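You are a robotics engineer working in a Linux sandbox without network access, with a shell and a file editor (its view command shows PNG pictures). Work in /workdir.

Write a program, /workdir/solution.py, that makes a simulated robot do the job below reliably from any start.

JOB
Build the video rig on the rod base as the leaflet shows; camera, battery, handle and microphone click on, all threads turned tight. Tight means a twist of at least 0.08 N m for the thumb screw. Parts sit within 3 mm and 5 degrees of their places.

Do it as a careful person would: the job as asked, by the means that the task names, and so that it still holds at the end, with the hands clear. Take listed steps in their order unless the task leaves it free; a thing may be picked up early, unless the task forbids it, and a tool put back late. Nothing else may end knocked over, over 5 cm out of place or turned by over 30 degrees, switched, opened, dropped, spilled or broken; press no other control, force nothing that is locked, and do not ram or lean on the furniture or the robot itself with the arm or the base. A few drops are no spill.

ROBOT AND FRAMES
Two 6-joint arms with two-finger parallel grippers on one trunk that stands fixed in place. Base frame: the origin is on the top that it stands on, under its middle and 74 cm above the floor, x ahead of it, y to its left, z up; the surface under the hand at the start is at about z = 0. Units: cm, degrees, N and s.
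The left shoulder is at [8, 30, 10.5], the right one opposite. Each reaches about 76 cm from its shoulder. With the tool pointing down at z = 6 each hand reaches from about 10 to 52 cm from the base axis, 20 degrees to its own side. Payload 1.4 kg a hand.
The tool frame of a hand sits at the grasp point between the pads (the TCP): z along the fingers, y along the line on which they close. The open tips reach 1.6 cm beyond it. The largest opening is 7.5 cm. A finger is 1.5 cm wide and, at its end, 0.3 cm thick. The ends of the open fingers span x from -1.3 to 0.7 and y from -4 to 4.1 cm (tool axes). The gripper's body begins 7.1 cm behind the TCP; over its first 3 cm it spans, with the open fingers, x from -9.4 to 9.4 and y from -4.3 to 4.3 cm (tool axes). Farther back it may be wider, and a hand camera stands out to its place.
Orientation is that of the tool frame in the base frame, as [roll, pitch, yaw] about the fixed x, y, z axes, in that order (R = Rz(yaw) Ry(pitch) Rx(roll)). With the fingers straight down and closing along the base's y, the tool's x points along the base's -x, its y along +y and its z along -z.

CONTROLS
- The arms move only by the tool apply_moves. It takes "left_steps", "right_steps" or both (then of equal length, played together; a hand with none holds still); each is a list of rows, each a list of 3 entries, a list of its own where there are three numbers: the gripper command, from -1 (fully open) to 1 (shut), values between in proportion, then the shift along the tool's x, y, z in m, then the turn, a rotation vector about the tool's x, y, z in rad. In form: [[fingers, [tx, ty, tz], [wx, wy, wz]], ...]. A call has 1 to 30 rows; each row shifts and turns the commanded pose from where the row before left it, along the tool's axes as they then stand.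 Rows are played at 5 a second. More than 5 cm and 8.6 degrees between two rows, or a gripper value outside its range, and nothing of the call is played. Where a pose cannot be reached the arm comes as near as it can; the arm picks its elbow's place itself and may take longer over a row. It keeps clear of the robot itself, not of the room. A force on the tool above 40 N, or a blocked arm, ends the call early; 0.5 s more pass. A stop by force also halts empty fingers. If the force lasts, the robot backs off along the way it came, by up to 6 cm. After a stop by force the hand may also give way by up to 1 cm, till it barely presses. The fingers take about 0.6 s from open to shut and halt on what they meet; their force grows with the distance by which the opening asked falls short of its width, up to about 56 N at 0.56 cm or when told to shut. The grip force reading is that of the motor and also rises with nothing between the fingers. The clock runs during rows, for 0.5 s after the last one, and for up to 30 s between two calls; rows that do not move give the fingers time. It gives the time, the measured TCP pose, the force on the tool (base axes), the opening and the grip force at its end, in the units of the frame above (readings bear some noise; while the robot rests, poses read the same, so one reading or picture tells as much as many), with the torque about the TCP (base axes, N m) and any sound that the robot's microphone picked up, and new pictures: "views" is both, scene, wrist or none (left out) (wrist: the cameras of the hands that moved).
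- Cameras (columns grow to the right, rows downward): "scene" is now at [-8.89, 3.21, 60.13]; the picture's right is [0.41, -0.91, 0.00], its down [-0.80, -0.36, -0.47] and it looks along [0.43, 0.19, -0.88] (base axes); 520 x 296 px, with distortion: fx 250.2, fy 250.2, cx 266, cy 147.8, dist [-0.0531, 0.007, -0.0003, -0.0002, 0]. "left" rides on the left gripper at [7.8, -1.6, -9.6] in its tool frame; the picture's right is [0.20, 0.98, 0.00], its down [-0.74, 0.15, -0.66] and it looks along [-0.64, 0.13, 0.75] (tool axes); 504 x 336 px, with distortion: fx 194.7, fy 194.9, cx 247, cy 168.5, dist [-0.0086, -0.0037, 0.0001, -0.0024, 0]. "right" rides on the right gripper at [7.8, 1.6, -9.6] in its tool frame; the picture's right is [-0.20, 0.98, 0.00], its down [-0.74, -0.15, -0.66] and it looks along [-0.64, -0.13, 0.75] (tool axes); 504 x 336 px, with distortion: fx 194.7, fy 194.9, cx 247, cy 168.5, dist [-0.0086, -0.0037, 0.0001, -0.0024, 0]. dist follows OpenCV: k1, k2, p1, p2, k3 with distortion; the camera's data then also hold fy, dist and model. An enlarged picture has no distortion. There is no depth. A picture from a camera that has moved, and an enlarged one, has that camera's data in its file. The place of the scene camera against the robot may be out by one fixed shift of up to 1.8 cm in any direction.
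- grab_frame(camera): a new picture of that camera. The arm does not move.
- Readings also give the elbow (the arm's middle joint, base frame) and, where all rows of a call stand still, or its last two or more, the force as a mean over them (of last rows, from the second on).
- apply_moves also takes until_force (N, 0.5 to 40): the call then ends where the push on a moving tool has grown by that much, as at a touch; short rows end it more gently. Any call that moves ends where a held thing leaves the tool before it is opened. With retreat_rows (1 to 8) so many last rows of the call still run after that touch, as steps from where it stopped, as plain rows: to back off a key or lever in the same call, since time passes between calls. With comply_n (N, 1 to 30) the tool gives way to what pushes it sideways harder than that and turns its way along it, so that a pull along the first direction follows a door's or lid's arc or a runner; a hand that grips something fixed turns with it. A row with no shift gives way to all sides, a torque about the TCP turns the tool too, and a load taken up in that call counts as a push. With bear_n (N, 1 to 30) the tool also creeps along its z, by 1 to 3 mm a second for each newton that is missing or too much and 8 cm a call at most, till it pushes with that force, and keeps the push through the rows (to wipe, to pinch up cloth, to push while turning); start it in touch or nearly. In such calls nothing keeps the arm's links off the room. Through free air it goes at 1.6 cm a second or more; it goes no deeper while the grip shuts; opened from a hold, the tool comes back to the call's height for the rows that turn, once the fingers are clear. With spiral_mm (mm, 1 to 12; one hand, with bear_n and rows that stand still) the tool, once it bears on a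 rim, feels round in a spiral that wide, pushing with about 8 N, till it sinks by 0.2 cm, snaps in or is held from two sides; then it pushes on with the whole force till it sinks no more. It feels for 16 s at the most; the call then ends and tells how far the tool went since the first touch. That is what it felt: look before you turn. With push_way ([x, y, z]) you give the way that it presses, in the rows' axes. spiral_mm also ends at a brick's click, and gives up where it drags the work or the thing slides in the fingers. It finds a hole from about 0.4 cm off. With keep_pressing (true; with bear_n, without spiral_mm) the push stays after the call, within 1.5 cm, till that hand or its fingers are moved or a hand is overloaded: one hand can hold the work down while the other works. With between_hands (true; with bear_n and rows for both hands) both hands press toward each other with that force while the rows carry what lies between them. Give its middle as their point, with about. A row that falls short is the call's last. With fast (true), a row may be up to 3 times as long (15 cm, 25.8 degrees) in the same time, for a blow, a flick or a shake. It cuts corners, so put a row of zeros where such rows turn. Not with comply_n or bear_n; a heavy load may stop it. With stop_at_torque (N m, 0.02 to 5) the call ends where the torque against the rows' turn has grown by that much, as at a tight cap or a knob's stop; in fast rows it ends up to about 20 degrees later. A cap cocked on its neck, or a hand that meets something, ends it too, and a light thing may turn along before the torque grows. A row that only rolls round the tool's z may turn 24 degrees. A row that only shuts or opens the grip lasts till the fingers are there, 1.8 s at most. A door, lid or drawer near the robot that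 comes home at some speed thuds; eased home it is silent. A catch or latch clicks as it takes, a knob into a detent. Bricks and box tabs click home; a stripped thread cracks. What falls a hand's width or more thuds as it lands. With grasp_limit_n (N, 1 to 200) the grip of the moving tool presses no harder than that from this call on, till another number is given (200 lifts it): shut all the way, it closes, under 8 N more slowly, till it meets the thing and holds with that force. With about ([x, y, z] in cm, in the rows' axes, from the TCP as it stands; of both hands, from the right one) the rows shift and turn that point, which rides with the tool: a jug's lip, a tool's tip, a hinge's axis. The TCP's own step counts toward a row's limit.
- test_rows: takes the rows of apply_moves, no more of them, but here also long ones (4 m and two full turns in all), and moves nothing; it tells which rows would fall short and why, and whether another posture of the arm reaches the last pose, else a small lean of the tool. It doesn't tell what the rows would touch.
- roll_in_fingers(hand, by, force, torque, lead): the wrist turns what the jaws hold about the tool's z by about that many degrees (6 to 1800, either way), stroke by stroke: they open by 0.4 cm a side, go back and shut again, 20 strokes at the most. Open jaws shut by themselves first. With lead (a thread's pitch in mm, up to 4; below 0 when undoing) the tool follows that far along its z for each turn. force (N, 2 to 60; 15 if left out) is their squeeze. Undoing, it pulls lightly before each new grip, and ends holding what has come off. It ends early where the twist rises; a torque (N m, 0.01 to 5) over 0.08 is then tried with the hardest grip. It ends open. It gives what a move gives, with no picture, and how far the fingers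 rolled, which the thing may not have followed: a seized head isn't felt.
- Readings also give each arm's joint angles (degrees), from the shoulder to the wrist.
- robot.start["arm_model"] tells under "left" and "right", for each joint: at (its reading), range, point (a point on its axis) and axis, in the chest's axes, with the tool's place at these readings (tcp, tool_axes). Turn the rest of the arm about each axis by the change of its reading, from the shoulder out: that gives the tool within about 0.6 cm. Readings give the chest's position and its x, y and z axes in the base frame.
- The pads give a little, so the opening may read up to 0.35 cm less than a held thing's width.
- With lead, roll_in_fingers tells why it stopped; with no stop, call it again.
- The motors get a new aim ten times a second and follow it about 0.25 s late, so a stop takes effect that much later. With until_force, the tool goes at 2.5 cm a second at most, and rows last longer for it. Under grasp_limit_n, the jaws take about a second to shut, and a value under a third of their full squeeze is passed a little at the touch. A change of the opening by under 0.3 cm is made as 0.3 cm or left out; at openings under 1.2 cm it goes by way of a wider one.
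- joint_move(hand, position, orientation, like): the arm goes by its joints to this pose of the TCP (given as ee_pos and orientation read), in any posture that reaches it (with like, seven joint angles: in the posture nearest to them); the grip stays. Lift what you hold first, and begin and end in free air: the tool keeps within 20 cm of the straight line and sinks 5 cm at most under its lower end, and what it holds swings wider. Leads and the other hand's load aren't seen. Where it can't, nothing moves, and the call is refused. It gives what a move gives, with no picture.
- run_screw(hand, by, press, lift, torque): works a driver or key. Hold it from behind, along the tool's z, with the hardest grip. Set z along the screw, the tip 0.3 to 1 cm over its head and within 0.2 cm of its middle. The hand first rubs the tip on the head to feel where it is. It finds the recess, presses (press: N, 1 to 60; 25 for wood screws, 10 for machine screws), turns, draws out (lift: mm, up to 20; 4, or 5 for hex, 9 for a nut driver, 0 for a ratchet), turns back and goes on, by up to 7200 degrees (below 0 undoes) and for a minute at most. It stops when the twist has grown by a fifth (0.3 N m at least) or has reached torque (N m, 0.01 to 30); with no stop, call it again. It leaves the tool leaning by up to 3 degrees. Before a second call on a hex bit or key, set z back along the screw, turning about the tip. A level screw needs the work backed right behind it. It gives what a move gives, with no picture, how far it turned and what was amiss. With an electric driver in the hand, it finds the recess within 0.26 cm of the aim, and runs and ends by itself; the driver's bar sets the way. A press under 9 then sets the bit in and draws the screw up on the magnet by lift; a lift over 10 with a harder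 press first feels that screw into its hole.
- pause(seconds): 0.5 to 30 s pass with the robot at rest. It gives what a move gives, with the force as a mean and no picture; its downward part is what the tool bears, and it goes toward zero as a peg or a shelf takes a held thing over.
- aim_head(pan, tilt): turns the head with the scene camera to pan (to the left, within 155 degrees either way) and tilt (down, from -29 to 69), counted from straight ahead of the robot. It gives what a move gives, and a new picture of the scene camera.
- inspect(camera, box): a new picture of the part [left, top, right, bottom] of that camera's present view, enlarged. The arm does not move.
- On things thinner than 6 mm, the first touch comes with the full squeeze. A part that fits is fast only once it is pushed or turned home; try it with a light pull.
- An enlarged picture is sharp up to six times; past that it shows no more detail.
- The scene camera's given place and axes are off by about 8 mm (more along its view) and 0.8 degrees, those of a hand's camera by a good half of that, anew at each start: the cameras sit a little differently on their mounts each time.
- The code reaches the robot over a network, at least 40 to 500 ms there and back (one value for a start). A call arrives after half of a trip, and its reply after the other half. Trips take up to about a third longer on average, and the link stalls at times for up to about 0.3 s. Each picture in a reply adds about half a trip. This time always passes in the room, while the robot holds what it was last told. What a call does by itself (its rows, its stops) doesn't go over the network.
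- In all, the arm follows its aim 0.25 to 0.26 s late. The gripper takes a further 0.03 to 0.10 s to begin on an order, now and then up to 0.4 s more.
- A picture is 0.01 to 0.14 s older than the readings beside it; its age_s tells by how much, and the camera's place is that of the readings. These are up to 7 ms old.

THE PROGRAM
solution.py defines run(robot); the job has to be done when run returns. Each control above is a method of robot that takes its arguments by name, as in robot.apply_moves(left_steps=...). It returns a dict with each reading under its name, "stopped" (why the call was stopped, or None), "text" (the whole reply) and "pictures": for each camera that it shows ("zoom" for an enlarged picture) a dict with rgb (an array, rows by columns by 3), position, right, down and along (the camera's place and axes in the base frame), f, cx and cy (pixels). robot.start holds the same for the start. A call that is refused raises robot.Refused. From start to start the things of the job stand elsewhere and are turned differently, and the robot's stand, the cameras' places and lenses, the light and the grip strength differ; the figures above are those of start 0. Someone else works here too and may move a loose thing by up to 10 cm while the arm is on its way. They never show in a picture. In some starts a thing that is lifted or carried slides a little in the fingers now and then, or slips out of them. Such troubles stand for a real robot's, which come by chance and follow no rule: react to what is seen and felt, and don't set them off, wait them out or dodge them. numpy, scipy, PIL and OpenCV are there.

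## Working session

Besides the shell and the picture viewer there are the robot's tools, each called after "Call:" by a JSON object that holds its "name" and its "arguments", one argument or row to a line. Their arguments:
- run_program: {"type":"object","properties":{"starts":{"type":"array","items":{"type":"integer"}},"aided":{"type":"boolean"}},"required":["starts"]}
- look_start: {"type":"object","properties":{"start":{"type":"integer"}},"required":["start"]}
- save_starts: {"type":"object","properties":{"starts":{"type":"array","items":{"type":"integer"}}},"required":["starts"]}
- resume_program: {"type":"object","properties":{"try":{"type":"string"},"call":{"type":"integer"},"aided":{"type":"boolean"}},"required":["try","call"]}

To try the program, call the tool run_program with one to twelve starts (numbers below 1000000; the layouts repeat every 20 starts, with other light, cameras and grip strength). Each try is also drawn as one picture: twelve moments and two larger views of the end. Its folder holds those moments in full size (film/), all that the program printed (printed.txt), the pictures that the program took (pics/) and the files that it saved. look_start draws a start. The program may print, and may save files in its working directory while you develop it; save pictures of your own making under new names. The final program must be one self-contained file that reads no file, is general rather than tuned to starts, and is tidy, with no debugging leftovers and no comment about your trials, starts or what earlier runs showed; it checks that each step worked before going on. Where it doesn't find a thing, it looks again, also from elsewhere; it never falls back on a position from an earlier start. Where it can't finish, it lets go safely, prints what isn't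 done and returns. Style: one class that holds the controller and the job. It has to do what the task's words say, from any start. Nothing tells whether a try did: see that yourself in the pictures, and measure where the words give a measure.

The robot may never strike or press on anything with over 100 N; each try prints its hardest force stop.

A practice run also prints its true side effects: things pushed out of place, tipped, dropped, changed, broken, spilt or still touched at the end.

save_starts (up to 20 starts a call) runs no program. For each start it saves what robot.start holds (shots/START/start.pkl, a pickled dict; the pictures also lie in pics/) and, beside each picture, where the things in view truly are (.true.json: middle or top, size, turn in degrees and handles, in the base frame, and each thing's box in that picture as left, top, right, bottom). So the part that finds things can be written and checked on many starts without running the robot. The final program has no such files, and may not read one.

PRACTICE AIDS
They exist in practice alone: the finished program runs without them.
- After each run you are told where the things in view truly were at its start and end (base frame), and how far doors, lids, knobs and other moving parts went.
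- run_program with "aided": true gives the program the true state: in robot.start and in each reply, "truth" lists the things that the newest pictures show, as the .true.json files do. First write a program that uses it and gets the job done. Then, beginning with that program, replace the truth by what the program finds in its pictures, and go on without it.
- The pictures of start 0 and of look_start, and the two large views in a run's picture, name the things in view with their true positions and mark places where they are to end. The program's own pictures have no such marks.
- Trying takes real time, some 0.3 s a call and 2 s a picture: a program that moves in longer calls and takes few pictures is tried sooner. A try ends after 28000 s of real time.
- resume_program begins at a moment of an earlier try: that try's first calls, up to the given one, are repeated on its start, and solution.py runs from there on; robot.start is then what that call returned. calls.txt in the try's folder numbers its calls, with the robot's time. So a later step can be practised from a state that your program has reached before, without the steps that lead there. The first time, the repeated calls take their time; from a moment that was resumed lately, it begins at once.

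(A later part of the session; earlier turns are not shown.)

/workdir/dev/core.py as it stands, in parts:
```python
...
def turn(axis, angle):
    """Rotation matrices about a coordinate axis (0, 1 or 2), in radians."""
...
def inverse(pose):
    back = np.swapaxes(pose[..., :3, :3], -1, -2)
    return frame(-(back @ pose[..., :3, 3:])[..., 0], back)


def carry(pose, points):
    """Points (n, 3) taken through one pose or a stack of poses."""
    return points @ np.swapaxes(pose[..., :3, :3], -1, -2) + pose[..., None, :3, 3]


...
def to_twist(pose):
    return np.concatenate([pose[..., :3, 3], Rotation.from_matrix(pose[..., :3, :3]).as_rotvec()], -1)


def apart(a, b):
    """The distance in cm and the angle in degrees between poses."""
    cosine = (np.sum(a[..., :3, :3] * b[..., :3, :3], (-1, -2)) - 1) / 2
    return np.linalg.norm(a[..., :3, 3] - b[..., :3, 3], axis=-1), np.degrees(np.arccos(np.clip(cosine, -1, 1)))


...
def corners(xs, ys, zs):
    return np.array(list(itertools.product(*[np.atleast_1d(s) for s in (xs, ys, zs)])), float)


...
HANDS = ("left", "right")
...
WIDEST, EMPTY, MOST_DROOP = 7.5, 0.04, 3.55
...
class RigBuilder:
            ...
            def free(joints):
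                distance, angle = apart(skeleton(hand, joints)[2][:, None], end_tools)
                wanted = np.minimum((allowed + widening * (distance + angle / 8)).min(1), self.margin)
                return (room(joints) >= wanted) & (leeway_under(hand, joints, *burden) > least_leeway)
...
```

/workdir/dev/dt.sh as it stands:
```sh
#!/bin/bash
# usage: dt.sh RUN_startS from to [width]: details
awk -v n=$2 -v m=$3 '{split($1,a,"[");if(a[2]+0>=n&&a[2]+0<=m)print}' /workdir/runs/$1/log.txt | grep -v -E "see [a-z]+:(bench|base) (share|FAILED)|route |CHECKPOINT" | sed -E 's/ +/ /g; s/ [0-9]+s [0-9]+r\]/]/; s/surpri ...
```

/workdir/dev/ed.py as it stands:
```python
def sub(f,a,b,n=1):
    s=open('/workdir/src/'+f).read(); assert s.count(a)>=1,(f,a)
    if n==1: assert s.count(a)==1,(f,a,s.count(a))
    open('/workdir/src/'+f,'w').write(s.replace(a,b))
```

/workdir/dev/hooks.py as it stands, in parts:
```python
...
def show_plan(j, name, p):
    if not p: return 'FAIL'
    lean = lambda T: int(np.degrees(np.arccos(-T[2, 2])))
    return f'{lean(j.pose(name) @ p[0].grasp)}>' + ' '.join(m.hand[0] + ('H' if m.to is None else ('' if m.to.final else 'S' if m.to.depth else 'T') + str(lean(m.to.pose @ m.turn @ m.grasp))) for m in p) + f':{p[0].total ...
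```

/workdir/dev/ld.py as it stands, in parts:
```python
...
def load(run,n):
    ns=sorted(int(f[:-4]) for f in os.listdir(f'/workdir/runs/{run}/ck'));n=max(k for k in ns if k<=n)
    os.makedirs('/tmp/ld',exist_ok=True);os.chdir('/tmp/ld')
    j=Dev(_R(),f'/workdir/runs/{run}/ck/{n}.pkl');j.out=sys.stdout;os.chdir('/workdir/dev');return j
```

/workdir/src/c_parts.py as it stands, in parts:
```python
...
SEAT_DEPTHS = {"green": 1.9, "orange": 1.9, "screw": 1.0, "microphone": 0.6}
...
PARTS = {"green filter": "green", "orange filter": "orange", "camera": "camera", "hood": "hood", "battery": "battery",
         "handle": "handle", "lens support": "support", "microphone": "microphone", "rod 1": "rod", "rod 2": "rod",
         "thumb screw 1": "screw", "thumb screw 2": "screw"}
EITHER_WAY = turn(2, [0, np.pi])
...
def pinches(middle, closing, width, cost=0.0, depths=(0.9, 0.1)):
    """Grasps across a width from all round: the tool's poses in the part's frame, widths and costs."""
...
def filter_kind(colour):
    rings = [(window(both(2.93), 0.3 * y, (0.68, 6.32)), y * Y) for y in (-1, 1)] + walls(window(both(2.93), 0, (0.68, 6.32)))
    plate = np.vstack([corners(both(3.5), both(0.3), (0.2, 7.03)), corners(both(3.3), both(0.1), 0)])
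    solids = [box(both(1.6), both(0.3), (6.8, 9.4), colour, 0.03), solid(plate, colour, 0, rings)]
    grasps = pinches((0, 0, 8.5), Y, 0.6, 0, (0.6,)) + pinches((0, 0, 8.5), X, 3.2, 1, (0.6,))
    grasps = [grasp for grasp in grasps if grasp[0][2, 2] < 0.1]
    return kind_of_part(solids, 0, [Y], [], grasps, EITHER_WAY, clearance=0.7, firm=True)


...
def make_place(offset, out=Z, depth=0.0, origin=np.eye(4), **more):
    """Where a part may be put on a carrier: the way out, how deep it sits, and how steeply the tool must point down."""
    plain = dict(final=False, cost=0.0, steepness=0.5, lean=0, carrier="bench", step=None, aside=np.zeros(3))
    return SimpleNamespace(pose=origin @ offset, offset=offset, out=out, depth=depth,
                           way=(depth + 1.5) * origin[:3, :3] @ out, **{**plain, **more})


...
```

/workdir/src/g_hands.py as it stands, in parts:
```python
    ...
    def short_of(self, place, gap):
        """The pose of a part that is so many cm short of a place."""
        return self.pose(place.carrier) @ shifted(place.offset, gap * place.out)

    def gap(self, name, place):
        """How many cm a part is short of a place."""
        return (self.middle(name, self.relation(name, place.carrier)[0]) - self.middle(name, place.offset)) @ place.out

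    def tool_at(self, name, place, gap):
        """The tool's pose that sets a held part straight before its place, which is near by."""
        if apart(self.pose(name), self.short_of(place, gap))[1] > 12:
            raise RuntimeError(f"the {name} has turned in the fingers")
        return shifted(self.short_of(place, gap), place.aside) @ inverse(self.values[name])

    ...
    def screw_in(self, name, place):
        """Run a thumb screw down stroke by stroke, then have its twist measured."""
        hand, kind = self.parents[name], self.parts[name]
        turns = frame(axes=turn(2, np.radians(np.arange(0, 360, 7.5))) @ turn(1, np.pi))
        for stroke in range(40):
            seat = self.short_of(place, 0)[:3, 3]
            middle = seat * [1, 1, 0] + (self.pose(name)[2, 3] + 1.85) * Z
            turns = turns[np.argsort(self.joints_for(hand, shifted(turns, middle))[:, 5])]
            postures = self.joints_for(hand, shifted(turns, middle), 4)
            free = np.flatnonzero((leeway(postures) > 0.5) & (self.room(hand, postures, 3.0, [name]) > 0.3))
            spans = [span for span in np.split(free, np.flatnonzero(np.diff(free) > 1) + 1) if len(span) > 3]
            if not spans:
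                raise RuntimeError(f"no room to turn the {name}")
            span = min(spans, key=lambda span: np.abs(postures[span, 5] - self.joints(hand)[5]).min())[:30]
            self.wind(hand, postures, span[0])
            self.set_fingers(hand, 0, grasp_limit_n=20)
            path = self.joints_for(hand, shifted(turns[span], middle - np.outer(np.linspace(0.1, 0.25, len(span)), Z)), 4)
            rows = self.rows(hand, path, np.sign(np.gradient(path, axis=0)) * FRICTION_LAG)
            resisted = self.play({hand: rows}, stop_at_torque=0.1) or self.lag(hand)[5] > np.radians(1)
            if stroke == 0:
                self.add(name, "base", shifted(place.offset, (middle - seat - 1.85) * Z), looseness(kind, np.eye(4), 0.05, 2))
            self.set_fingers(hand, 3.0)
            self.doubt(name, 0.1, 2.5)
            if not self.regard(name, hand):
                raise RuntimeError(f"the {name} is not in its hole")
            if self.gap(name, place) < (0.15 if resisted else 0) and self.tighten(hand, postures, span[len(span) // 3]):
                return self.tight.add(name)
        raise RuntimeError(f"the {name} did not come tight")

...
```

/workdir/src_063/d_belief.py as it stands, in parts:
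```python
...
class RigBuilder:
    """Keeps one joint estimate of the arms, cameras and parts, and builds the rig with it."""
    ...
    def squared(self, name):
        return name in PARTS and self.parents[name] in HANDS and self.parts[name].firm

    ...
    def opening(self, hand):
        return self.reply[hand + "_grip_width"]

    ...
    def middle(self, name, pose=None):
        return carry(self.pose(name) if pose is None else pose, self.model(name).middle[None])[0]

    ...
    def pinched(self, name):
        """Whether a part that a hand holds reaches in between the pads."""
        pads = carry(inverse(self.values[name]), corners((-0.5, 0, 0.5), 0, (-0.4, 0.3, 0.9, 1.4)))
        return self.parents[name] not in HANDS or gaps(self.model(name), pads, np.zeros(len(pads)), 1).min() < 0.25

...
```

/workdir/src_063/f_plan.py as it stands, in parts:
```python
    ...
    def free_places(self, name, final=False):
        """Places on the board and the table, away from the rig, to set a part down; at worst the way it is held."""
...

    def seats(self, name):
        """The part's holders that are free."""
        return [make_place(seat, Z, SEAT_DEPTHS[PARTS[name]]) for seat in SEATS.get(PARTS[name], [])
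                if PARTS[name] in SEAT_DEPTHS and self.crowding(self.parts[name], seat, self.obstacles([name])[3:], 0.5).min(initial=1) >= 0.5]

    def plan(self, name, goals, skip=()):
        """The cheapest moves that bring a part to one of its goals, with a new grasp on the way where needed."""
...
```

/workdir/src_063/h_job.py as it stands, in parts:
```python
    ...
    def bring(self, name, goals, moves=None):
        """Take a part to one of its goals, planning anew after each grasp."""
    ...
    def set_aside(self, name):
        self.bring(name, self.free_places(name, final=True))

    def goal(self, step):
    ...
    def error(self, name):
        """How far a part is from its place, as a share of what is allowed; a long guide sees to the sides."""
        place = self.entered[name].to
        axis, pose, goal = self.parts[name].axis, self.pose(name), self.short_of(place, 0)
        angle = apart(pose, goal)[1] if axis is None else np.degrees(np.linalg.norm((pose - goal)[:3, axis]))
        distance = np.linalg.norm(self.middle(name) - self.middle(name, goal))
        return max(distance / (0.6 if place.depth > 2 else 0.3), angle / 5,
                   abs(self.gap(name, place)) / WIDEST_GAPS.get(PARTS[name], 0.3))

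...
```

```bash
cd /workdir/dev; cat x6.py; cat x5.py; grep "LEFT\|VERIFY\|STEP\|DONE" ../runs/063_start67/log.txt | sed -n '/orange/,$p' | cut -c1-140 | head -70
```

```text
def run(robot):
    import traceback
    j=Dev(robot,'/workdir/runs/056_start23/ck/113.pkl');j.patience=4
    try:
        with contextlib.redirect_stdout(j.out):
            j.recover(False);j.persist(j.fit,'far rod')
    except BaseException: j.log('CRASH', traceback.format_exc()[-900:])
    finally: j.finish_log()
def run(robot):
    import io, traceback
    j=Dev(robot);j.patience=14
    try:
        with contextlib.redirect_stdout(j.out): j.build()
    except BaseException: j.log('CRASH', traceback.format_exc()[-900:])
    finally: j.finish_log()
    print('left', j.steps_left()[:1], 'troubles', getattr(j, 'troubles', 0))
[943 2280s 2766r] CHECKPOINT STEP orange filter
[1029 2482s 3023r] CHECKPOINT STEP orange filter
[1043 2506s 3076r] CHECKPOINT STEP orange filter
[1076 2563s 3188r] LEFT orange filter [ 0.01 16.65  4.8  -0.02  0.   -0.03] off [0.24 0.28] []
[1076 2563s 3188r] DONE orange filter orange filter error 0.60 []
[1083 2592s 3209r] VERIFY hood True [-0.08 13.89  1.56 -0.01  0.   -0.03] error 2.59 []
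[1087 2600s 3219r] VERIFY green filter True [ 0.18 15.33  4.83  0.07 -0.04 -0.07] error 1.10 []
[1091 2608s 3226r] VERIFY orange filter True [-0.07 16.7   4.63 -0.01  0.01 -0.03] error 0.28 []
[1091 2608s 3226r] CHECKPOINT STEP hood
[1122 2658s 3296r] LEFT hood [ 0.16 13.57  1.48 -0.01  0.    0.01] off [0.18 0.74] []
[1156 2706s 3368r] LEFT hood [ 0.13 13.57  1.48 -0.01  0.    0.01] off [0.19 0.79] []
[1189 2752s 3444r] LEFT hood [ 0.14 13.57  1.48 -0.01 -0.    0.02] off [0.2  0.99] []
[1224 2803s 3526r] LEFT hood [ 0.07 13.61  1.47 -0.01  0.    0.03] off [0.21 1.28] []
[1231 2815s 3536r] VERIFY hood True [-0.05 13.55  1.51 -0.01  0.    0.03] error 1.15 []
[1231 2815s 3536r] CHECKPOINT STEP hood
[1263 2863s 3602r] LEFT hood [ 0.19 13.52  1.49 -0.01 -0.    0.01] off [0.19 0.73] []
[1298 2915s 3675r] LEFT hood [ 0.16 13.54  1.48 -0.01 -0.    0.02] off [0.21 1.05] []
[1332 2963s 3744r] LEFT hood [ 0.14 13.53  1.47 -0.01 -0.    0.03] off [0.21 1.08] []
[1370 3023s 3825r] LEFT hood [ 0.07 13.51  1.47 -0.01  0.    0.04] off [0.2  1.48] []
[1370 3023s 3825r] DONE hood hood error 1.27 []
[1380 3062s 3849r] VERIFY hood True [-0.04 13.46  1.51 -0.01  0.01  0.04] error 1.11 []
[1385 3074s 3859r] VERIFY green filter True [-0.15 14.39  4.76 -0.01 -0.    0.04] error 0.49 []
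[1389 3082s 3865r] VERIFY orange filter True [-0.09 16.19  4.57 -0.01  0.    0.04] error 0.12 []
[1389 3082s 3865r] CHECKPOINT STEP hood
[1425 3144s 3937r] LEFT hood [ 0.18 13.42  1.51 -0.01 -0.    0.02] off [0.14 0.93] []
[1458 3190s 4003r] LEFT hood [ 0.13 13.45  1.48 -0.01 -0.    0.02] off [0.18 1.06] []
[1493 3242s 4082r] LEFT hood [ 0.1  13.46  1.51 -0.01 -0.    0.03] off [0.32 1.62] []
[1529 3296s 4167r] LEFT hood [ 0.04 13.44  1.5  -0.01 -0.    0.04] off [0.43 2.13] []
[1536 3308s 4176r] VERIFY hood True [-0.05 13.41  1.51 -0.01  0.01  0.04] error 1.43 []
[1536 3308s 4176r] CHECKPOINT STEP hood
[1568 3357s 4239r] LEFT hood [ 0.17 13.34  1.47 -0.01  0.    0.01] off [0.19 0.84] []
[1602 3407s 4309r] LEFT hood [ 0.18 13.36  1.47 -0.01  0.    0.02] off [0.2  0.94] []
[1638 3461s 4385r] LEFT hood [ 0.18 13.37  1.46 -0.01  0.    0.03] off [0.21 1.21] []
[1674 3515s 4463r] LEFT hood [ 0.11 13.33  1.46 -0.01  0.    0.03] off [0.18 1.17] []
[1674 3515s 4463r] DONE hood hood error 1.10 []
[1674 3515s 4463r] CHECKPOINT STEP battery
[1714 3608s 4547r] LEFT battery [ 0.12 -6.54  4.97 -0.    0.   -0.01] off [0.19 0.88] []
[1730 3639s 4571r] DONE battery battery error 0.47 []
[1730 3639s 4571r] CHECKPOINT STEP handle
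[1793 3793s 4723r] LEFT handle [ 0.11  0.39 12.18  0.    0.    0.  ] off [0.15 0.41] []
[1814 3850s 4762r] DONE handle handle error 0.13 []
[1814 3850s 4762r] CHECKPOINT STEP microphone
[1877 3996s 4911r] LEFT microphone [ 0.29  0.45 17.63 -0.   -0.01  0.02] off [0.18 0.8 ] []
[1899 4060s 4957r] DONE microphone microphone error 0.38 []
[1907 4091s 4976r] VERIFY hood True [ 0.02 13.37  1.52 -0.01  0.    0.04] error 1.23 []
[1911 4100s 4985r] VERIFY green filter True [ 0.   14.76  4.87  0.08 -0.03 -0.01] error 1.24 []
[1915 4108s 4991r] VERIFY orange filter True [-0.12 15.99  5.05 -0.01 -0.01  0.03] error 1.24 []
[1915 4108s 4991r] CHECKPOINT STEP hood
[1947 4159s 5052r] LEFT hood [ 0.09 13.25  1.51 -0.01 -0.    0.01] off [0.11 0.41] []
[1981 4208s 5117r] LEFT hood [ 0.15 13.31  1.5  -0.01 -0.    0.02] off [0.18 0.73] []
[2016 4258s 5181r] LEFT hood [ 0.12 13.29  1.5  -0.01 -0.    0.03] off [0.17 0.89] []
[2053 4313s 5266r] LEFT hood [ 0.07 13.3   1.52 -0.01 -0.    0.04] off [0.32 1.84] []
[2060 4324s 5276r] VERIFY hood True [-0.   13.25  1.52 -0.01  0.01  0.04] error 1.15 []
[2060 4324s 5276r] CHECKPOINT STEP hood
[2092 4371s 5337r] LEFT hood [ 0.12 13.24  1.48 -0.01 -0.    0.02] off [0.17 0.65] []
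[2127 4424s 5406r] LEFT hood [ 0.14 13.26  1.48 -0.01 -0.    0.03] off [0.18 1.15] []
[2161 4472s 5473r] LEFT hood [ 0.11 13.24  1.48 -0.01  0.    0.04] off [0.19 1.06] []
[2195 4523s 5544r] LEFT hood [ 0.12 13.18  1.49 -0.01 -0.    0.04] off [0.14 0.89] []
[2195 4523s 5544r] DONE hood hood error 1.00 []
[2206 4572s 5574r] VERIFY hood True [ 0.01 13.14  1.51 -0.01  0.    0.04] error 0.99 []
[2211 4583s 5583r] VERIFY green filter True [-0.05 14.74  4.82  0.09 -0.02  0.01] error 1.25 []
[2215 4591s 5589r] VERIFY orange filter True [ 0.04 15.83  4.91 -0.01 -0.01  0.04] error 0.92 []
[2215 4591s 5589r] CHECKPOINT STEP hood
[2245 4640s 5651r] LEFT hood [ 0.09 13.15  1.49 -0.01  0.    0.02] off [0.14 0.63] []
[2277 4684s 5724r] LEFT hood [ 0.17 13.17  1.49 -0.01 -0.    0.03] off [0.17 1.05] []
[2310 4730s 5810r] LEFT hood [ 0.17 13.15  1.49 -0.01 -0.    0.03] off [0.18 0.93] []
[2346 4783s 5900r] LEFT hood [ 0.12 13.14  1.48 -0.01 -0.    0.04] off [0.18 1.17] []
[2346 4783s 5900r] DONE hood hood error 1.16 []
[2357 4831s 5936r] VERIFY hood True [ 0.02 13.11  1.51 -0.01  0.    0.04] error 1.19 []
[2362 4844s 5948r] VERIFY green filter True [-0.01 14.34  4.75  0.05  0.    0.01] error 0.78 []
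```

```bash
cd /workdir/runs; tail -c 1500 063_start67/printed.txt; echo; tail -3 063_start67/calls.txt | cut -c1-200; cd ../dev; ./dt.sh 063_start67 1091 1160 170 | grep -v "resync\|settle" | grep -v "scene:" | head -60
```

```text
left [] troubles 5

2507 5079.2 s apply_moves
2508 5085.1 s apply_moves
2509 5091.0 s apply_moves
[1091] see right:hood share 1.02 n 279 sur 0.9 moved 0.01cm 0.0deg colour 0.81
[1091] see right:orange filter share 0.98 n 101 sur 0.3 moved 0.03cm 0.5deg colour 0.91 SLIP
[1091] VERIFY orange filter True [-0.07 16.7 4.63 -0.01 0.01 -0.03] error 0.28 []
[1092] play right 1 {} lag [0.26 -0.19 -0.24 0.33 0.09 0.09] F [0.6, -0.4, 0.9] w 7.21 []
[1094] see right:hood share 0.99 n 252 sur 1.1 moved 0.07cm 0.1deg colour 0.83
[1096] see right:hood share 1.00 n 251 sur 0.3 moved 0.02cm 0.1deg colour 0.83
[1099] play right 1 {'grasp_limit_n': 200} lag [-0.02 -0.1 0.08 -0.05 0.03 -0.01] F [-0.4, -0.2, 0.7] w 6.18 []
[1100] advance to 0.00 got 0.45 lag [-0.21 -0. 0.19 0.63 0.12 -0.01] F [-0.3, 0.3, -0.1] side [-0.12 -0.05 0.1] [0.78 -0.08 0.38]
[1101] advance to -0.34 got 0.25 lag [-0.29 0.08 0.05 1.17 0.1 0.26] F [0.1, 1.1, -0.2] side [-0.13 -0.07 0.11] [1. -0.19 0.59]
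[1103] see right:hood share 0.99 n 232 sur 0.3 moved 0.12cm 1.7deg colour 0.82
[1104] advance to -0.68 got 0.15 lag [-0.52 -0.05 0.08 1.67 -0.3 0.07] F [-0.2, 2.5, 0.0] side [-0.11 -0.08 0.17] [1.44 -0.69 0.63]
[1106] see right:hood share 0.99 n 231 sur 0.8 moved 0.02cm 0.1deg colour 0.80
[1107] advance to -0.93 got 0.08 lag [-0.53 0.06 0.24 1.84 0.14 0.43] F [0.1, 1.7, -0.3] side [-0.08 -0.11 0.24] [1.64 -0.37 0.95]
[1109] see right:hood share 0.99 n 232 sur 0.7 moved 0.01cm 0.1deg colour 0.82
[1110] advance to -1.04 got 0.05 lag [-0.54 -0.04 0.47 1.62 0.27 0.14] F [0.3, 1.5, -0.7] side [-0.07 -0.11 0.25] [1.84 -0.26 0.84]
[1112] see right:hood share 0.99 n 230 sur 0.7 moved 0.01cm 0.1deg colour 0.80
[1113] advance to -1.04 got 0.07 lag [-0.56 -0.08 0.46 1.76 0.11 0.19] F [-0.5, 2.1, 0.1] side [-0.05 -0.11 0.27] [1.84 -0.43 0.84]
[1115] see right:hood share 1.00 n 231 sur 0.9 moved 0.02cm 0.1deg colour 0.83
[1117] play right 1 {'grasp_limit_n': 3} lag [-0.09 -0.13 0.11 0. 0.05 0.16] F [0.4, 0.6, 0.2] w 6.24 []
[1118] play right 1 {} lag [-0.09 -0.18 0.12 -0.11 0.03 0.07] F [0.0, -0.9, -0.6] w 7.24 []
[1122] see right:hood share 1.00 n 252 sur 5.0 moved 0.20cm 0.9deg colour 0.85
[1122] LEFT hood [0.16 13.57 1.48 -0.01 0. 0.01] off [0.18 0.74] []
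[1123] play right 1 {} lag [0.26 0.18 -0.25 0.21 0.15 0.12] F [0.3, -1.2, -1.1] w 7.24 []
[1125] see right:hood share 1.00 n 253 sur 1.2 moved 0.08cm 0.1deg colour 0.84
[1127] see right:hood share 1.00 n 252 sur 0.2 moved 0.04cm 0.0deg colour 0.83
[1133] play right 1 {'grasp_limit_n': 200} lag [-0.05 0.01 0.1 -0.08 -0.01 -0.21] F [-0.6, -0.6, -0.1] w 6.18 []
[1134] advance to 0.00 got 0.11 lag [-0.04 -0.17 0.3 -0.15 0.08 0.18] F [-0.3, 0.6, -0.4] side [-0.04 -0.01 0.02] [-0.18 0.1 0.19]
[1135] advance to -0.44 got 0.01 lag [-0.13 -0.33 0.72 -0.17 0.31 -0.46] F [0.0, 0.1, -0.9] side [-0.12 -0.02 0.09] [0.65 0.2 0.11]
[1137] see right:hood share 1.00 n 236 sur 0.9 moved 0.09cm 1.2deg colour 0.82
[1138] advance to -0.68 got 0.10 lag [-0.39 -0.42 0.68 0.71 -0.02 -0.18] F [-0.3, 0.8, -0.7] side [-0.02 -0.06 0.14] [1.02 -0.27 0.44]
[1140] see right:hood share 1.00 n 236 sur 0.7 moved 0.03cm 0.1deg colour 0.80
[1141] advance to -0.94 got 0.08 lag [-0.43 -0.26 0.7 1.3 0.2 0.1] F [-0.9, 3.3, -0.7] side [-0.05 -0.09 0.23] [1.56 -0.25 0.68]
[1143] see right:hood share 1.00 n 235 sur 0.4 moved 0.00cm 0.1deg colour 0.81
[1144] advance to -1.14 got 0.03 lag [-0.39 -0.1 0.72 1.66 0.39 0.17] F [-0.3, 2.2, -1.3] side [-0.06 -0.1 0.32] [2.05 -0.2 0.74]
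[1146] see right:hood share 0.99 n 235 sur 0.5 moved 0.01cm 0.1deg colour 0.81
[1147] advance to -1.14 got 0.08 lag [-0.47 -0.03 0.61 1.9 0.28 0.2] F [0.2, 1.4, -0.3] side [-0.09 -0.11 0.34] [2.19 -0.36 0.8]
[1149] see right:hood share 1.00 n 235 sur 0.4 moved 0.00cm 0.0deg colour 0.82
[1151] play right 1 {'grasp_limit_n': 3} lag [0.14 -0.39 0.47 -0.36 0.22 0.46] F [-1.3, 4.2, 0.5] w 6.21 []
[1152] play right 1 {} lag [0.12 -0.36 0.42 -0.02 0.01 0.2] F [-0.4, 2.4, 0.5] w 7.24 []
[1156] see right:hood share 1.01 n 252 sur 7.7 moved 0.25cm 1.0deg colour 0.83
[1156] LEFT hood [0.13 13.57 1.48 -0.01 0. 0.01] off [0.19 0.79] []
[1157] play right 1 {} lag [0.28 0.3 -0.31 0.33 0.21 0.24] F [0.4, -0.9, 0.5] w 7.24 []
[1159] see right:hood share 1.00 n 253 sur 0.8 moved 0.06cm 0.1deg colour 0.83
```

View /workdir/runs/063_start67/film.png

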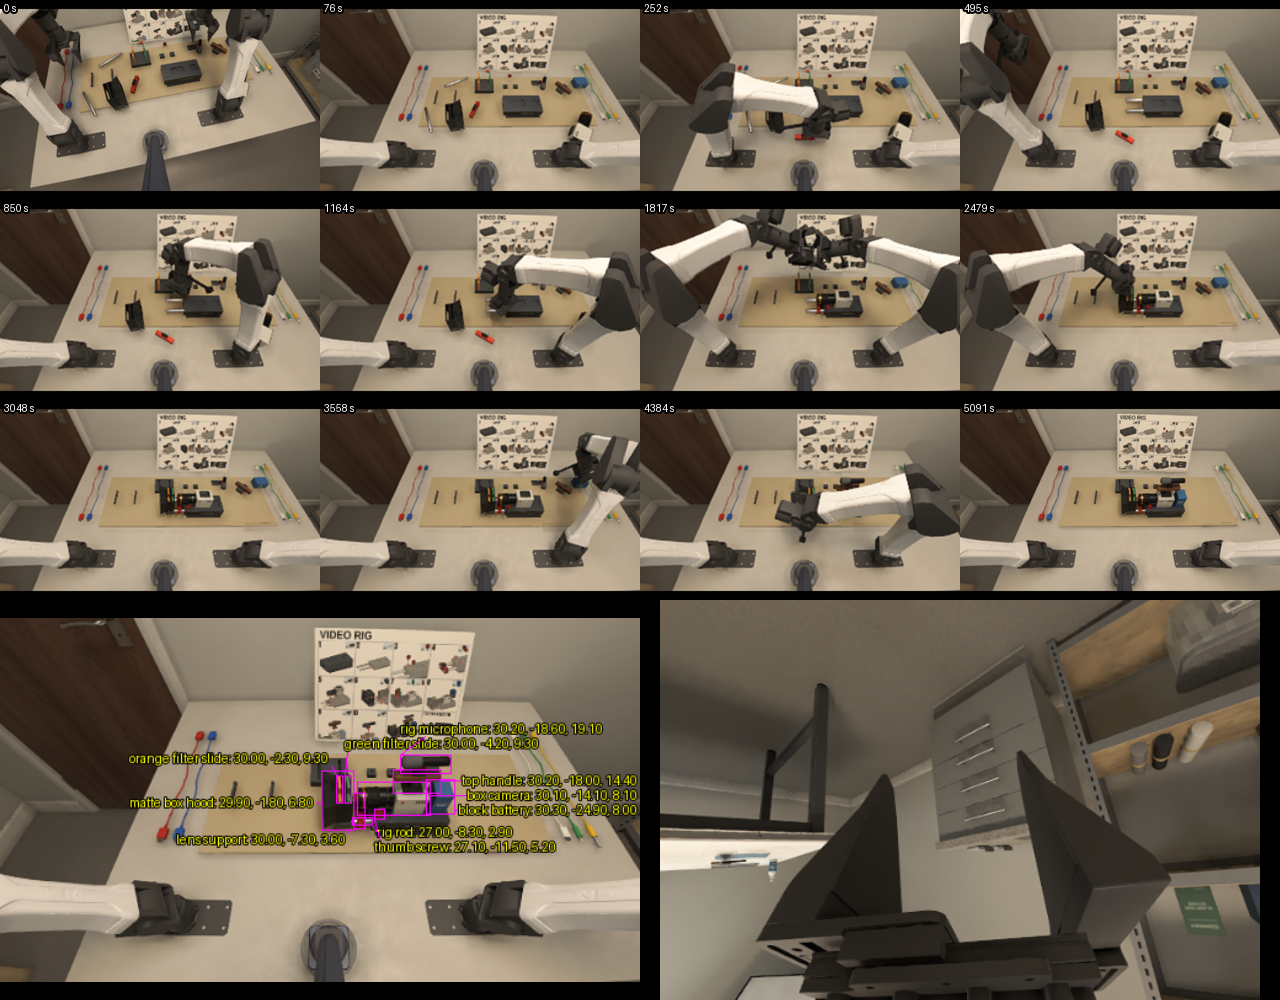

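```bash
cd /workdir/dev; grep -n "FRICTION_LAG =\|BACKLASH =\|STIFFNESS =\|EMPTY\b.*=\|FINGERTIP.*=\|TIP_CORNER.*=" ../src/*.py; grep -n "firm\|unsteady\|squared\|pinched" ../src/*.py | cut -c1-170; sed -n '/^def hand_balls/,/^def /p' ../src/b_arm.py; cat ed.py
```

```text
../src/b_arm.py:13:FRICTION_LAG = np.radians([0.28, 0.25, 0.25, 0.22, 0.2, 0.15])
../src/b_arm.py:14:BACKLASH = np.radians([0.13, 0, 0, 0, 0, 0])
../src/b_arm.py:16:STIFFNESS = np.array([80, 80, 80, 10, 10, 10])
../src/b_arm.py:19:WIDEST, EMPTY, MOST_DROOP = 7.5, 0.04, 3.55
../src/b_arm.py:20:FINGERTIP, TIP_CORNER = np.array([0.17, 0, 1.6]), np.array([0.38, 0.18, 0])
../src/c_parts.py:110:def kind_of_part(solids, key, rests, falls, grasps, spins=np.eye(3)[None], unsteady=0.0, clearance=1.1, axis=None,
../src/c_parts.py:111:                 faintest=0.5, weight=0.0, hollow=None, firm=False, twins=np.eye(3)[None]):
../src/c_parts.py:114:    A firm part is one that the pads always square up between them. Twins are turns that look alike but are not.
../src/c_parts.py:131:                           grasps=poses[free], widths=widths[free], costs=costs[free], unsteady=unsteady,
../src/c_parts.py:133:                           spins=frame(axes=spins), twins=frame(axes=twins), axis=axis, faintest=faintest, weight=weight, firm=firm,
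../src/c_parts.py:153:    return kind_of_part(solids, 0, [-Z], [], grasps, spins, axis=1, faintest=0.35, firm=True)
../src/c_parts.py:170:    return kind_of_part(solids, 0, [-Z], [Y, X], grasps, EITHER_WAY, firm=True)
../src/c_parts.py:201:    return kind_of_part(solids, 0, [Y], [], grasps, EITHER_WAY, clearance=0.7, firm=True)
../src/c_parts.py:230:    return kind_of_part(solids, 0, [-X, -Z], [Z], grasps, unsteady=2.0, weight=0.6, twins=EITHER_WAY)
../src/d_belief.py:81:    def squared(self, name):
../src/d_belief.py:82:        return name in PARTS and self.parents[name] in HANDS and self.parts[name].firm
../src/d_belief.py:96:        least = 0 if self.squared(name) else np.minimum(most / 5, np.repeat([0.06, 2], 3))
../src/d_belief.py:284:            if self.squared(name):
../src/d_belief.py:291:    def pinched(self, name):
../src/d_belief.py:304:            if not shift or fits[0] and self.pinched(name):
../src/f_plan.py:53:        rests, places = [(down, kind.unsteady * (down @ Z < -0.9)) for down in kind.rests], []
../src/g_hands.py:19:    def confirm(self, name):
../src/g_hands.py:64:        play = (0.02, 0.15) if kind.firm else (0.1, 2)
../src/h_job.py:114:        if self.misses.count(name) > 2 or not self.confirm(name) or name not in self.entered and not self.lies_steadily(name):
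def hand_balls(hand, opening):
    """Middles and radii of the balls of a hand with its camera, in the tool's frame."""
    middles = GRIPPER[:, :3] + np.multiply.outer(opening, GRIPPER[:, 4])[..., None] * Y
    lens = np.broadcast_to([8.3, -1.7 * SIDE[hand], -10.3], middles.shape[:-2] + (1, 3))
    return np.concatenate([middles, lens], -2), np.r_[GRIPPER[:, 3], 2.1]


def arm_balls(hand, joints):
def sub(f,a,b,n=1):
    s=open('/workdir/src/'+f).read(); assert s.count(a)>=1,(f,a)
    if n==1: assert s.count(a)==1,(f,a,s.count(a))
    open('/workdir/src/'+f,'w').write(s.replace(a,b))
```

```bash
cd /workdir/dev; ./dt.sh 063_start72 225 330 170 | grep -v "resync\|settle" | grep -v "see .*base" | head -90
```

```text
[228] see left:rod 1 share 0.84 n 76 sur 10.1 moved 0.28cm 9.0deg colour 0.59 SLIP
[228] see scene:rod 1 FAILED n 0 SLIP
[229] PLAN rod 1 2.9s 38>l47:0.7
[229] PUT rod 1 left near rod [-3. 10.48 2.99 -0. 0. -0.]
[233] see left:rod 1 share 0.91 n 87 sur 19.0 moved 1.04cm 8.0deg colour 0.54
[233] see scene:rod 1 FAILED n 0
[233] PLAN rod 1 7.2s 47>lT0 l7:25.0
[233] PUT rod 1 left None [-5. 37.5 3.9 0.84 0.77 -2.41]
[239] see left:rod 1 share 0.91 n 86 sur 7.0 moved 0.69cm 0.4deg colour 0.67
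[239] see scene:rod 1 share 0.86 n 57 sur 6.0 moved 0.70cm 0.5deg colour 0.37
[239] PLAN rod 1 7.2s 0>lT14 l7:24.9
[239] PUT rod 1 left None [16. 37.5 3.86 -1.16 -0.59 2.86]
[243] see left:rod 1 share 0.84 n 69 sur 12.5 moved 0.12cm 1.2deg colour 0.68
[243] see scene:rod 1 share 0.78 n 47 sur 6.7 moved 0.13cm 1.2deg colour 0.37
[247] see left:rod 1 share 0.86 n 76 sur 13.9 moved 0.01cm 1.1deg colour 0.67
[247] see scene:rod 1 share 0.87 n 46 sur 6.0 moved 0.01cm 1.1deg colour 0.40
[248] advance to -0.45 got -0.43 lag [-0.06 -0.1 0.19 -0.13 0.02 -0.07] F [-0.9, 0.1, -0.3] side [-0.01 0.1 -0.] [0.02 0.05 0.07]
[250] play left 1 {'grasp_limit_n': 3} lag [-0.02 -0.01 -0.05 -0.03 0.02 0.02] F [-1.2, -0.2, 0.1] w 1.45 []
[251] play left 1 {} lag [-0.03 -0.01 -0.03 -0.04 0.02 0.] F [0.1, -0.7, 0.0] w 2.46 []
[255] see left:rod 1 FAILED n 92 SLIP
[255] see scene:rod 1 share 0.82 n 139 sur 8.1 moved 2.22cm 14.6deg colour 0.60 SLIP
[255] LEFT rod 1 [14.29 35.9 3.5 1.13 0.62 -2.6] off [2.37 14.08] []
[255] TROUBLE the rod 1 has toppled ['fit', 'fit', 'fetch', 'bring', 'put', 'put', 'leave', 'leave']
[255] RECOVER False
[257] play left 1 {} lag [0.06 0.07 0.02 -0.08 0.04 -0.06] F [-0.2, 0.6, -0.3] w 3.46 []
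[261] see left:rod 1 FAILED n 153
[261] see scene:rod 1 share 0.80 n 145 sur 1.7 moved 0.04cm 0.8deg colour 0.54
[262] see left:rod 1 FAILED n 153
[262] FORGET rod 1
[264] see left:rod 1 share 0.96 n 146 sur 14.9 moved 0.04cm 1.5deg colour 0.61
[264] identify rod 1 [16. 38. 1.55] True [15.96 38. 1.54 -0. 0. 0.1]
[266] see left:rod 1 share 0.94 n 146 sur 15.0 moved 0.02cm 0.0deg colour 0.60
[266] see scene:rod 1 share 0.97 n 156 sur 1.2 moved 0.04cm 0.1deg colour 0.60
[266] VERIFY rod 1 True [15.95 38.02 1.54 0. 0. 0.1] []
[271] see scene:hood share 0.97 n 400 sur 12.3 moved 4.21cm 0.5deg colour 0.86 SLIP
[271] PLAN rod 1 2.7s 0>l30:2.1
[271] PICK rod 1 left w 1.5 grasp [0. 1.5 1.2] [0. 0. -1.]
[272] play left 1 {} lag [0.38 0.33 -0.26 -0.23 -0.01 -0.03] F [-1.7, 3.3, 1.0] w 2.46 []
[275] see left:rod 1 share 0.91 n 147 sur 15.9 moved 0.15cm 0.3deg colour 0.70
[277] see left:rod 1 share 0.92 n 126 sur 13.1 moved 0.05cm 0.1deg colour 0.73
[281] play left 1 {'grasp_limit_n': 200} lag [-0.04 -0.04 0.07 -0.07 0. -0.02] F [-1.6, -0.7, 0.2] w 1.36 []
[285] see left:rod 1 share 0.78 n 92 sur 16.0 moved 0.14cm 0.6deg colour 0.75
[285] see scene:rod 1 share 0.78 n 126 sur 15.1 moved 0.15cm 0.6deg colour 0.64
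[285] PLAN rod 1 2.5s 0>l0:0.1
[285] PUT rod 1 left near rod [-3.04 10.46 3.01 -0. -0. -0.]
[289] see left:rod 1 share 0.81 n 98 sur 1.3 moved 0.02cm 0.9deg colour 0.75
[289] see scene:rod 1 share 0.85 n 94 sur 4.3 moved 0.02cm 0.9deg colour 0.62
[293] see left:rod 1 share 0.83 n 96 sur 1.1 moved 0.01cm 0.0deg colour 0.75
[293] see scene:rod 1 share 0.97 n 91 sur 1.5 moved 0.01cm 0.0deg colour 0.64
[295] advance to 4.65 got 4.77 lag [-0.03 0.06 -0.07 -0.11 0.23 0.08] F [-0.6, -0.4, -0.7] side [-0.01 -0.01 0.01] [0.24 -0.06 0.14]
[296] advance to 4.20 got 4.24 lag [0.01 -0.03 0.08 -0.12 0.2 0.12] F [-0.7, 0.0, -1.3] side [0.01 -0. 0.03] [0.2 -0.06 0.1]
[297] play left 1 {'grasp_limit_n': 6} lag [0.03 -0.06 0.11 -0.13 0.2 0.14] F [-0.8, 1.5, -1.2] w 1.43 []
[298] advance to 2.92 got 2.96 lag [0.09 -0.01 0.05 -0.14 0.34 0.1] F [0.3, 1.1, -1.3] side [-0.01 -0.01 0.04] [0.32 -0.15 -0.07]
[299] advance to 1.66 got 1.69 lag [0.08 -0.01 0.08 -0.21 0.29 0.09] F [-0.9, 0.8, -1.5] side [-0.02 -0.01 0.05] [0.3 -0.1 -0.07]
[300] advance to 0.39 got 0.62 lag [0.06 -0.02 -0.14 -0.22 0.67 0.11] F [-0.4, 0.6, -1.9] side [-0.02 -0.02 -0.01] [0.74 -0.21 0.01]
[301] advance to -0.80 got -0.10 lag [-0.12 0.05 -0.4 -0.6 1.24 -0.11] F [0.2, 0.0, -1.3] side [0.01 -0.04 -0.01] [1.53 -0.23 0.12]
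[303] play left 1 {'grasp_limit_n': 3} lag [0.12 -0.02 0.04 -0.17 0.21 0.05] F [-0.2, 0.2, -1.1] w 1.45 []
[304] play left 1 {} lag [0.12 -0.03 0.1 -0.17 0.21 0.06] F [0.6, 0.2, -0.1] w 2.46 []
[308] see left:rod 1 share 0.89 n 94 sur 1.4 moved 0.04cm 0.5deg colour 0.72
[308] see scene:rod 1 share 0.98 n 74 sur 3.2 moved 0.04cm 0.5deg colour 0.63
[308] LEFT rod 1 [-3.08 10.39 3. -0.01 -0. 0.01] off [0.09 0.46] []
[308] DONE near rod rod 1 error 0.29 []
[312] PLAN scr 1 1.4s 5>rH l0:5.2
[312] PLAN scr 2 1.2s 7>rH l0:5.4
[312] PICK scr 1 right w 0.46 grasp [-1.24 0. -0.96] [0.99 -0. -0.13]
[313] play right 1 {} lag [-0.08 0.08 -0.07 -0.06 -0.01 -0.01] F [0.3, 0.3, 0.1] w 1.6 []
[317] see right:scr 1 share 0.94 n 94 sur 0.6 moved 0.04cm 0.7deg colour 0.85
[319] see right:scr 1 share 0.98 n 95 sur 0.7 moved 0.08cm 0.2deg colour 0.83
[324] play right 1 {'grasp_limit_n': 200} lag [0.02 -0.06 0.13 -0.1 -0.02 -0.01] F [-1.1, -1.5, 0.0] w 0.84 []
[325] play right 1 {} lag [0.01 -0.05 0.12 -0.11 -0.02 -0.02] F [-0.2, 0.0, 0.3] w 1.55 []
[325] TROUBLE the fingers did not close on the scr 1 ['fit', 'fit', 'fetch', 'bring', 'pick', 'pick', 'seize']
[325] RECOVER False
[327] play right 1 {} lag [-0.01 -0. 0. 0.01 0. 0.] F [-0.3, -0.1, 0.4] w 2.54 []
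```

```bash
cd /workdir/dev; python3 - <<'EOF'
from ed import sub
sub('g_hands.py','np.arange(0, 360, 7.5))) @ turn(1, np.pi))','np.arange(0, 360, 7.2))) @ turn(1, np.pi))')
sub('c_parts.py','''unsteady=0.0, clearance=1.1, axis=None,
                 faintest=0.5, weight=0.0, hollow=None, firm=False, twins''','''awkward=0.0, clearance=1.1, axis=None,
                 faintest=0.5, weight=0.0, hollow=None, firm=0.0, twins''')
sub('c_parts.py','''    A firm part is one that the pads always square up between them. Twins are turns that look alike but are not.
''','''    Setting it down on the last of its rests is so awkward, and the pads square it up in grasps no wider than firm.
    Twins are turns that look alike but are not.
''')
sub('c_parts.py','costs=costs[free], unsteady=unsteady,','costs=costs[free], awkward=awkward,')
sub('c_parts.py','faintest=0.35, firm=True)','faintest=0.35, firm=WIDEST)')
sub('c_parts.py','[Y, X], grasps, EITHER_WAY, firm=True)','[Y, X], grasps, EITHER_WAY, firm=WIDEST)')
sub('c_parts.py','EITHER_WAY, clearance=0.7, firm=True)','EITHER_WAY, awkward=10.0, clearance=0.7, firm=2.0)')
sub('c_parts.py','unsteady=2.0','awkward=2.0')
sub('c_parts.py','pinches((0, 0, 8.5), X, 3.2, 1, (0.6,))','pinches((0, 0, 8.5), X, 3.2, 8, (0.6, 1.4))')
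sub('d_belief.py','''self.parents[name] in HANDS and self.parts[name].firm''','''self.parents[name] in HANDS and self.opening(self.parents[name]) < self.parts[name].firm''')
sub('g_hands.py','if kind.firm else','if self.squared(name) else')
sub('f_plan.py','kind.unsteady * (down @ Z < -0.9))','kind.awkward * (down is kind.rests[-1]))')
sub('f_plan.py','''    def seats(self, name):
        """The part's holders that are free."""
        return [make_place(seat, Z, SEAT_DEPTHS[PARTS[name]]) for seat''','''    def seats(self, name, final=False):
        """The part's holders that are free."""
        return [make_place(seat, Z, SEAT_DEPTHS[PARTS[name]], final=final) for seat''')
sub('h_job.py','''        self.bring(name, self.free_places(name, final=True))
''','''        seats = self.seats(name, final=True) if self.parents[name] in HANDS else []
        self.bring(name, seats + self.free_places(name, final=True))
''')
sub('d_belief.py','''    def pinched(self, name):
        """Whether a part that a hand holds reaches in between the pads."""
        pads = carry(inverse(self.values[name]), corners((-0.5, 0, 0.5), 0, (-0.4, 0.3, 0.9, 1.4)))
        return''','''    def plausible(self, name):
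        """Whether a part that a hand holds reaches in between the pads, and one that is deep in a guide runs along it."""
        place = self.entered[name].to if name in self.entered else None
        if place and self.gap(name, place) < place.depth - 2 and self.tilt(name, place) > 10:
            return False
        pads = carry(inverse(self.values[name]), corners((-0.5, 0, 0.5), 0, (-0.4, 0.3, 0.9, 1.4)))
        return''')
sub('d_belief.py','self.pinched(name)','self.plausible(name)')
sub('h_job.py','''        axis, pose, goal = self.parts[name].axis, self.pose(name), self.short_of(place, 0)
        angle = apart(pose, goal)[1] if axis is None else np.degrees(np.linalg.norm((pose - goal)[:3, axis]))
        distance = np.linalg.norm(self.middle(name) - self.middle(name, goal))
        return max(distance / (0.6 if place.depth > 2 else 0.3), angle / 5,
''','''        distance = np.linalg.norm(self.middle(name) - self.middle(name, self.short_of(place, 0)))
        return max(distance / (0.6 if place.depth > 2 else 0.3), self.tilt(name, place) / 5,
''')
sub('g_hands.py','''    def tool_at(self, name, place, gap):''','''    def tilt(self, name, place):
        """By how many degrees a part is turned against a place."""
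        axis, pose, goal = self.parts[name].axis, self.pose(name), self.short_of(place, 0)
        return apart(pose, goal)[1] if axis is None else np.degrees(np.linalg.norm((pose - goal)[:3, axis]))

    def tool_at(self, name, place, gap):''')
EOF
python3 build.py x5.py; cat > t1.py <<'EOF'
from ld import *
import glob,re
j=load('063_start70',1242)
k=j.parts['orange filter'];print(len(k.widths),(k.widths>1).sum())
print(to_twist(j.pose('orange filter')), j.mishaps['orange filter'].shape)
j.mishaps={}
g=j.goal('orange filter')
p=RigBuilder.plan(j,'orange filter',[g])
print(show_plan(j,'orange filter',p),[(m.hand,m.width,m.grasp[:3,2].round(2).tolist(),m.grasp[:3,3].round(2).tolist()) for m in p or []])
j=load('063_start70',1211);j.mishaps={}
name='orange filter'
p=RigBuilder.plan(j,name,j.seats(name,final=True)+j.free_places(name,final=True))
print(show_plan(j,name,p),p[-1].to.pose[:3,3])
EOF
python3 t1.py
```

```text
148 98
[-8.02 37.24  1.15 -1.21  1.22 -1.23] (98,)
7>l83:14.2 [('left', np.float64(3.2), [0.0, 0.99, -0.13], [0.0, -1.39, 8.68])]
49>l47:0.2 [13.  20.8  1.1]
```

```bash
cd /workdir/dev; grep "PLAN\|PICK\|PUT\|TROUBLE\|VERIFY\|FORGET\|LEFT" ../runs/063_start61/log.txt | awk '{split($1,a,"[");if(a[2]+0>=100&&a[2]+0<=380)print}' | sed -E 's/ +/ /g; s/ [0-9]+s [0-9]+r\]/]/' | cut -c1-130 | head -70; echo; ./dt.sh 063_start62 52 75 170 | grep -v "resync\|settle" | grep -v "see .*base" | head -30
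```

```text
[101] PLAN rod 2 0.3s FAIL
[101] PLAN lens support 2.3s 7>l7:0.6
[101] PLAN lens support 1.8s 7>l7:0.6
[101] PICK lens support left w 1.8 grasp [-0.09 0. 2.39] [ 0.13 0. -0.99]
[116] PLAN lens support 1.9s 7>l7:0.1
[116] PUT lens support left None [-5. 33. 0.8 0. 0. -0.52]
[132] LEFT lens support [-4.93 33.08 0.83 0.05 -0.01 -0.51] off [0.11 2.79] []
[132] PLAN rod 2 0.3s FAIL
[132] PLAN rod 2 0.2s FAIL
[132] PLAN rod 2 0.2s FAIL
[132] PLAN rod 2 0.2s FAIL
[132] PLAN rod 2 0.2s FAIL
[132] PLAN orange filter 0.3s FAIL
[132] PLAN lens support 0.7s 15>l15:0.6
[132] PLAN lens support 1.2s 15>l15:0.6
[132] PICK lens support left w 1.8 grasp [-0.18 0. 2.38] [ 0.26 -0. -0.97]
[145] PLAN lens support 0.7s 14>l14:0.1
[145] PUT lens support left None [16. 43.5 0.8 -0. -0. -2.62]
[161] LEFT lens support [16.19 43.56 0.82 0. 0.02 -2.61] off [0.2 0.85] []
[161] PLAN rod 2 0.2s FAIL
[161] PLAN rod 2 0.4s FAIL
[161] PLAN rod 2 0.2s FAIL
[161] PLAN rod 2 0.2s FAIL
[161] PLAN rod 2 0.2s FAIL
[161] PLAN orange filter 0.3s FAIL
[161] PLAN lens support 1.0s 15>l15:0.6
[161] PLAN lens support 1.3s 15>l15:0.6
[161] PICK lens support left w 1.8 grasp [ 0.18 -0. 2.38] [-0.26 0. -0.97]
[175] PLAN lens support 2.2s 14>l14:0.2
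[175] PUT lens support left None [-5. 33. 0.8 0. 0. 2.62]
[192] LEFT lens support [-4.9 33.07 0.87 -0. -0.07 2.63] off [0.14 3.13] []
[192] PLAN rod 2 0.2s FAIL
[192] PLAN rod 2 0.2s FAIL
[192] PLAN rod 2 0.2s FAIL
[192] PLAN rod 2 0.2s FAIL
[192] PLAN rod 2 0.1s FAIL
[192] PLAN orange filter 0.3s FAIL
[192] PLAN lens support 0.3s 14>l15:0.6
[192] PLAN lens support 0.3s 14>l15:0.6
[192] PICK lens support left w 1.8 grasp [ 0.18 -0. 2.38] [-0.26 0. -0.97]
[205] PLAN lens support 0.4s 14>l15:0.1
[205] PUT lens support left None [16. 43.5 0.8 -0. -0. -2.62]
[221] LEFT lens support [15.89 43.73 0.83 -0.01 0.06 -2.6 ] off [0.25 2.65] []
[221] PLAN rod 2 0.7s FAIL
[221] PLAN rod 2 0.5s FAIL
[221] PLAN rod 2 0.2s FAIL
[221] PLAN rod 2 0.3s FAIL
[221] PLAN rod 2 0.2s FAIL
[221] PLAN orange filter 0.7s FAIL
[221] PLAN lens support 1.9s 15>l15:0.6
[221] PLAN lens support 2.1s 15>l15:0.6
[221] PICK lens support left w 1.8 grasp [ 0.18 -0. 2.38] [-0.26 0. -0.97]
[236] PLAN lens support 0.5s 14>l15:0.2
[236] PUT lens support left None [-5. 33. 0.8 0. 0. -0.52]
[253] LEFT lens support [-4.85 33.19 0.86 0.06 -0.01 -0.5 ] off [0.25 3.43] []
[253] PLAN rod 2 0.1s FAIL
[253] PLAN rod 2 0.1s FAIL
[253] PLAN rod 2 0.2s FAIL
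[253] PLAN rod 2 0.1s FAIL
[253] PLAN rod 2 0.1s FAIL
[253] PLAN orange filter 0.2s FAIL
[253] PLAN lens support 0.4s 14>l15:0.6
[253] PLAN lens support 0.4s 14>l15:0.6
[253] PICK lens support left w 1.8 grasp [-0.18 0. 2.38] [ 0.26 0. -0.97]
[266] PLAN lens support 0.3s 14>l15:0.1
[266] PUT lens support left None [16. 43.5 0.8 -0. -0. -2.62]
[282] LEFT lens support [16.13 43.4 0.81 -0. 0.01 -2.62] off [0.17 0.54] []
[282] PLAN rod 2 0.2s FAIL
[282] PLAN rod 2 0.3s FAIL
[282] PLAN rod 2 0.3s FAIL

[55] PLAN rod 1 11.0s 0>l0:1.5
[55] PLAN rod 2 12.7s 0>l0:2.0
[55] PICK rod 1 left w 1.5 grasp [0. 1.5 1.] [0. 0. -1.]
[56] play left 1 {} lag [0.2 0.1 -0.42 0.5 0.21 0.24] F [2.6, -3.0, -1.7] w 2.65 []
[59] see left:rod 1 share 0.72 n 134 sur 1.4 moved 0.08cm 0.1deg colour 0.77
[60] TROUBLE the left hand has met something ['fit', 'fit', 'fetch', 'bring', 'pick', 'pick', 'seize', 'slide', 'drive']
[60] RECOVER False
[62] play left 1 {} lag [-0. -0.1 0.02 -0.43 -0.72 0.67] F [-1.1, -1.7, 1.0] w 3.61 []
[66] see left:rod 1 share 0.79 n 153 sur 0.7 moved 0.21cm 0.6deg colour 0.70
[66] see scene:rod 1 share 1.04 n 28 sur 2.3 moved 0.18cm 0.6deg colour 0.88
[67] see left:rod 1 share 0.81 n 152 sur 0.6 moved 0.02cm 0.1deg colour 0.71
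[67] VERIFY rod 1 True [-7.28 25.55 1.51 0. -0. -1.86] []
[72] see scene:hood FAILED n 400
[72] FORGET hood
[73] see scene:microphone share 0.92 n 227 sur 0.2 moved 0.05cm 0.0deg colour 0.93
[74] see scene:hood share 1.00 n 400 sur 0.0 moved 0.04cm 0.1deg colour 0.81
[74] identify hood [-2.8 32.4 2.58] True [-2.92 37.5 0.83 1.57 -0.09 -0.08]
[74] PLAN rod 1 2.7s FAIL
[74] PLAN rod 2 2.9s 0>l0:1.9
[74] PICK rod 2 left w 1.5 grasp [0. -1.5 1.] [0. -0. -1.]
[75] play left 1 {} lag [0.11 0.24 -0.54 -0.06 0.11 -0.12] F [-1.0, 0.7, 1.4] w 2.63 []
```

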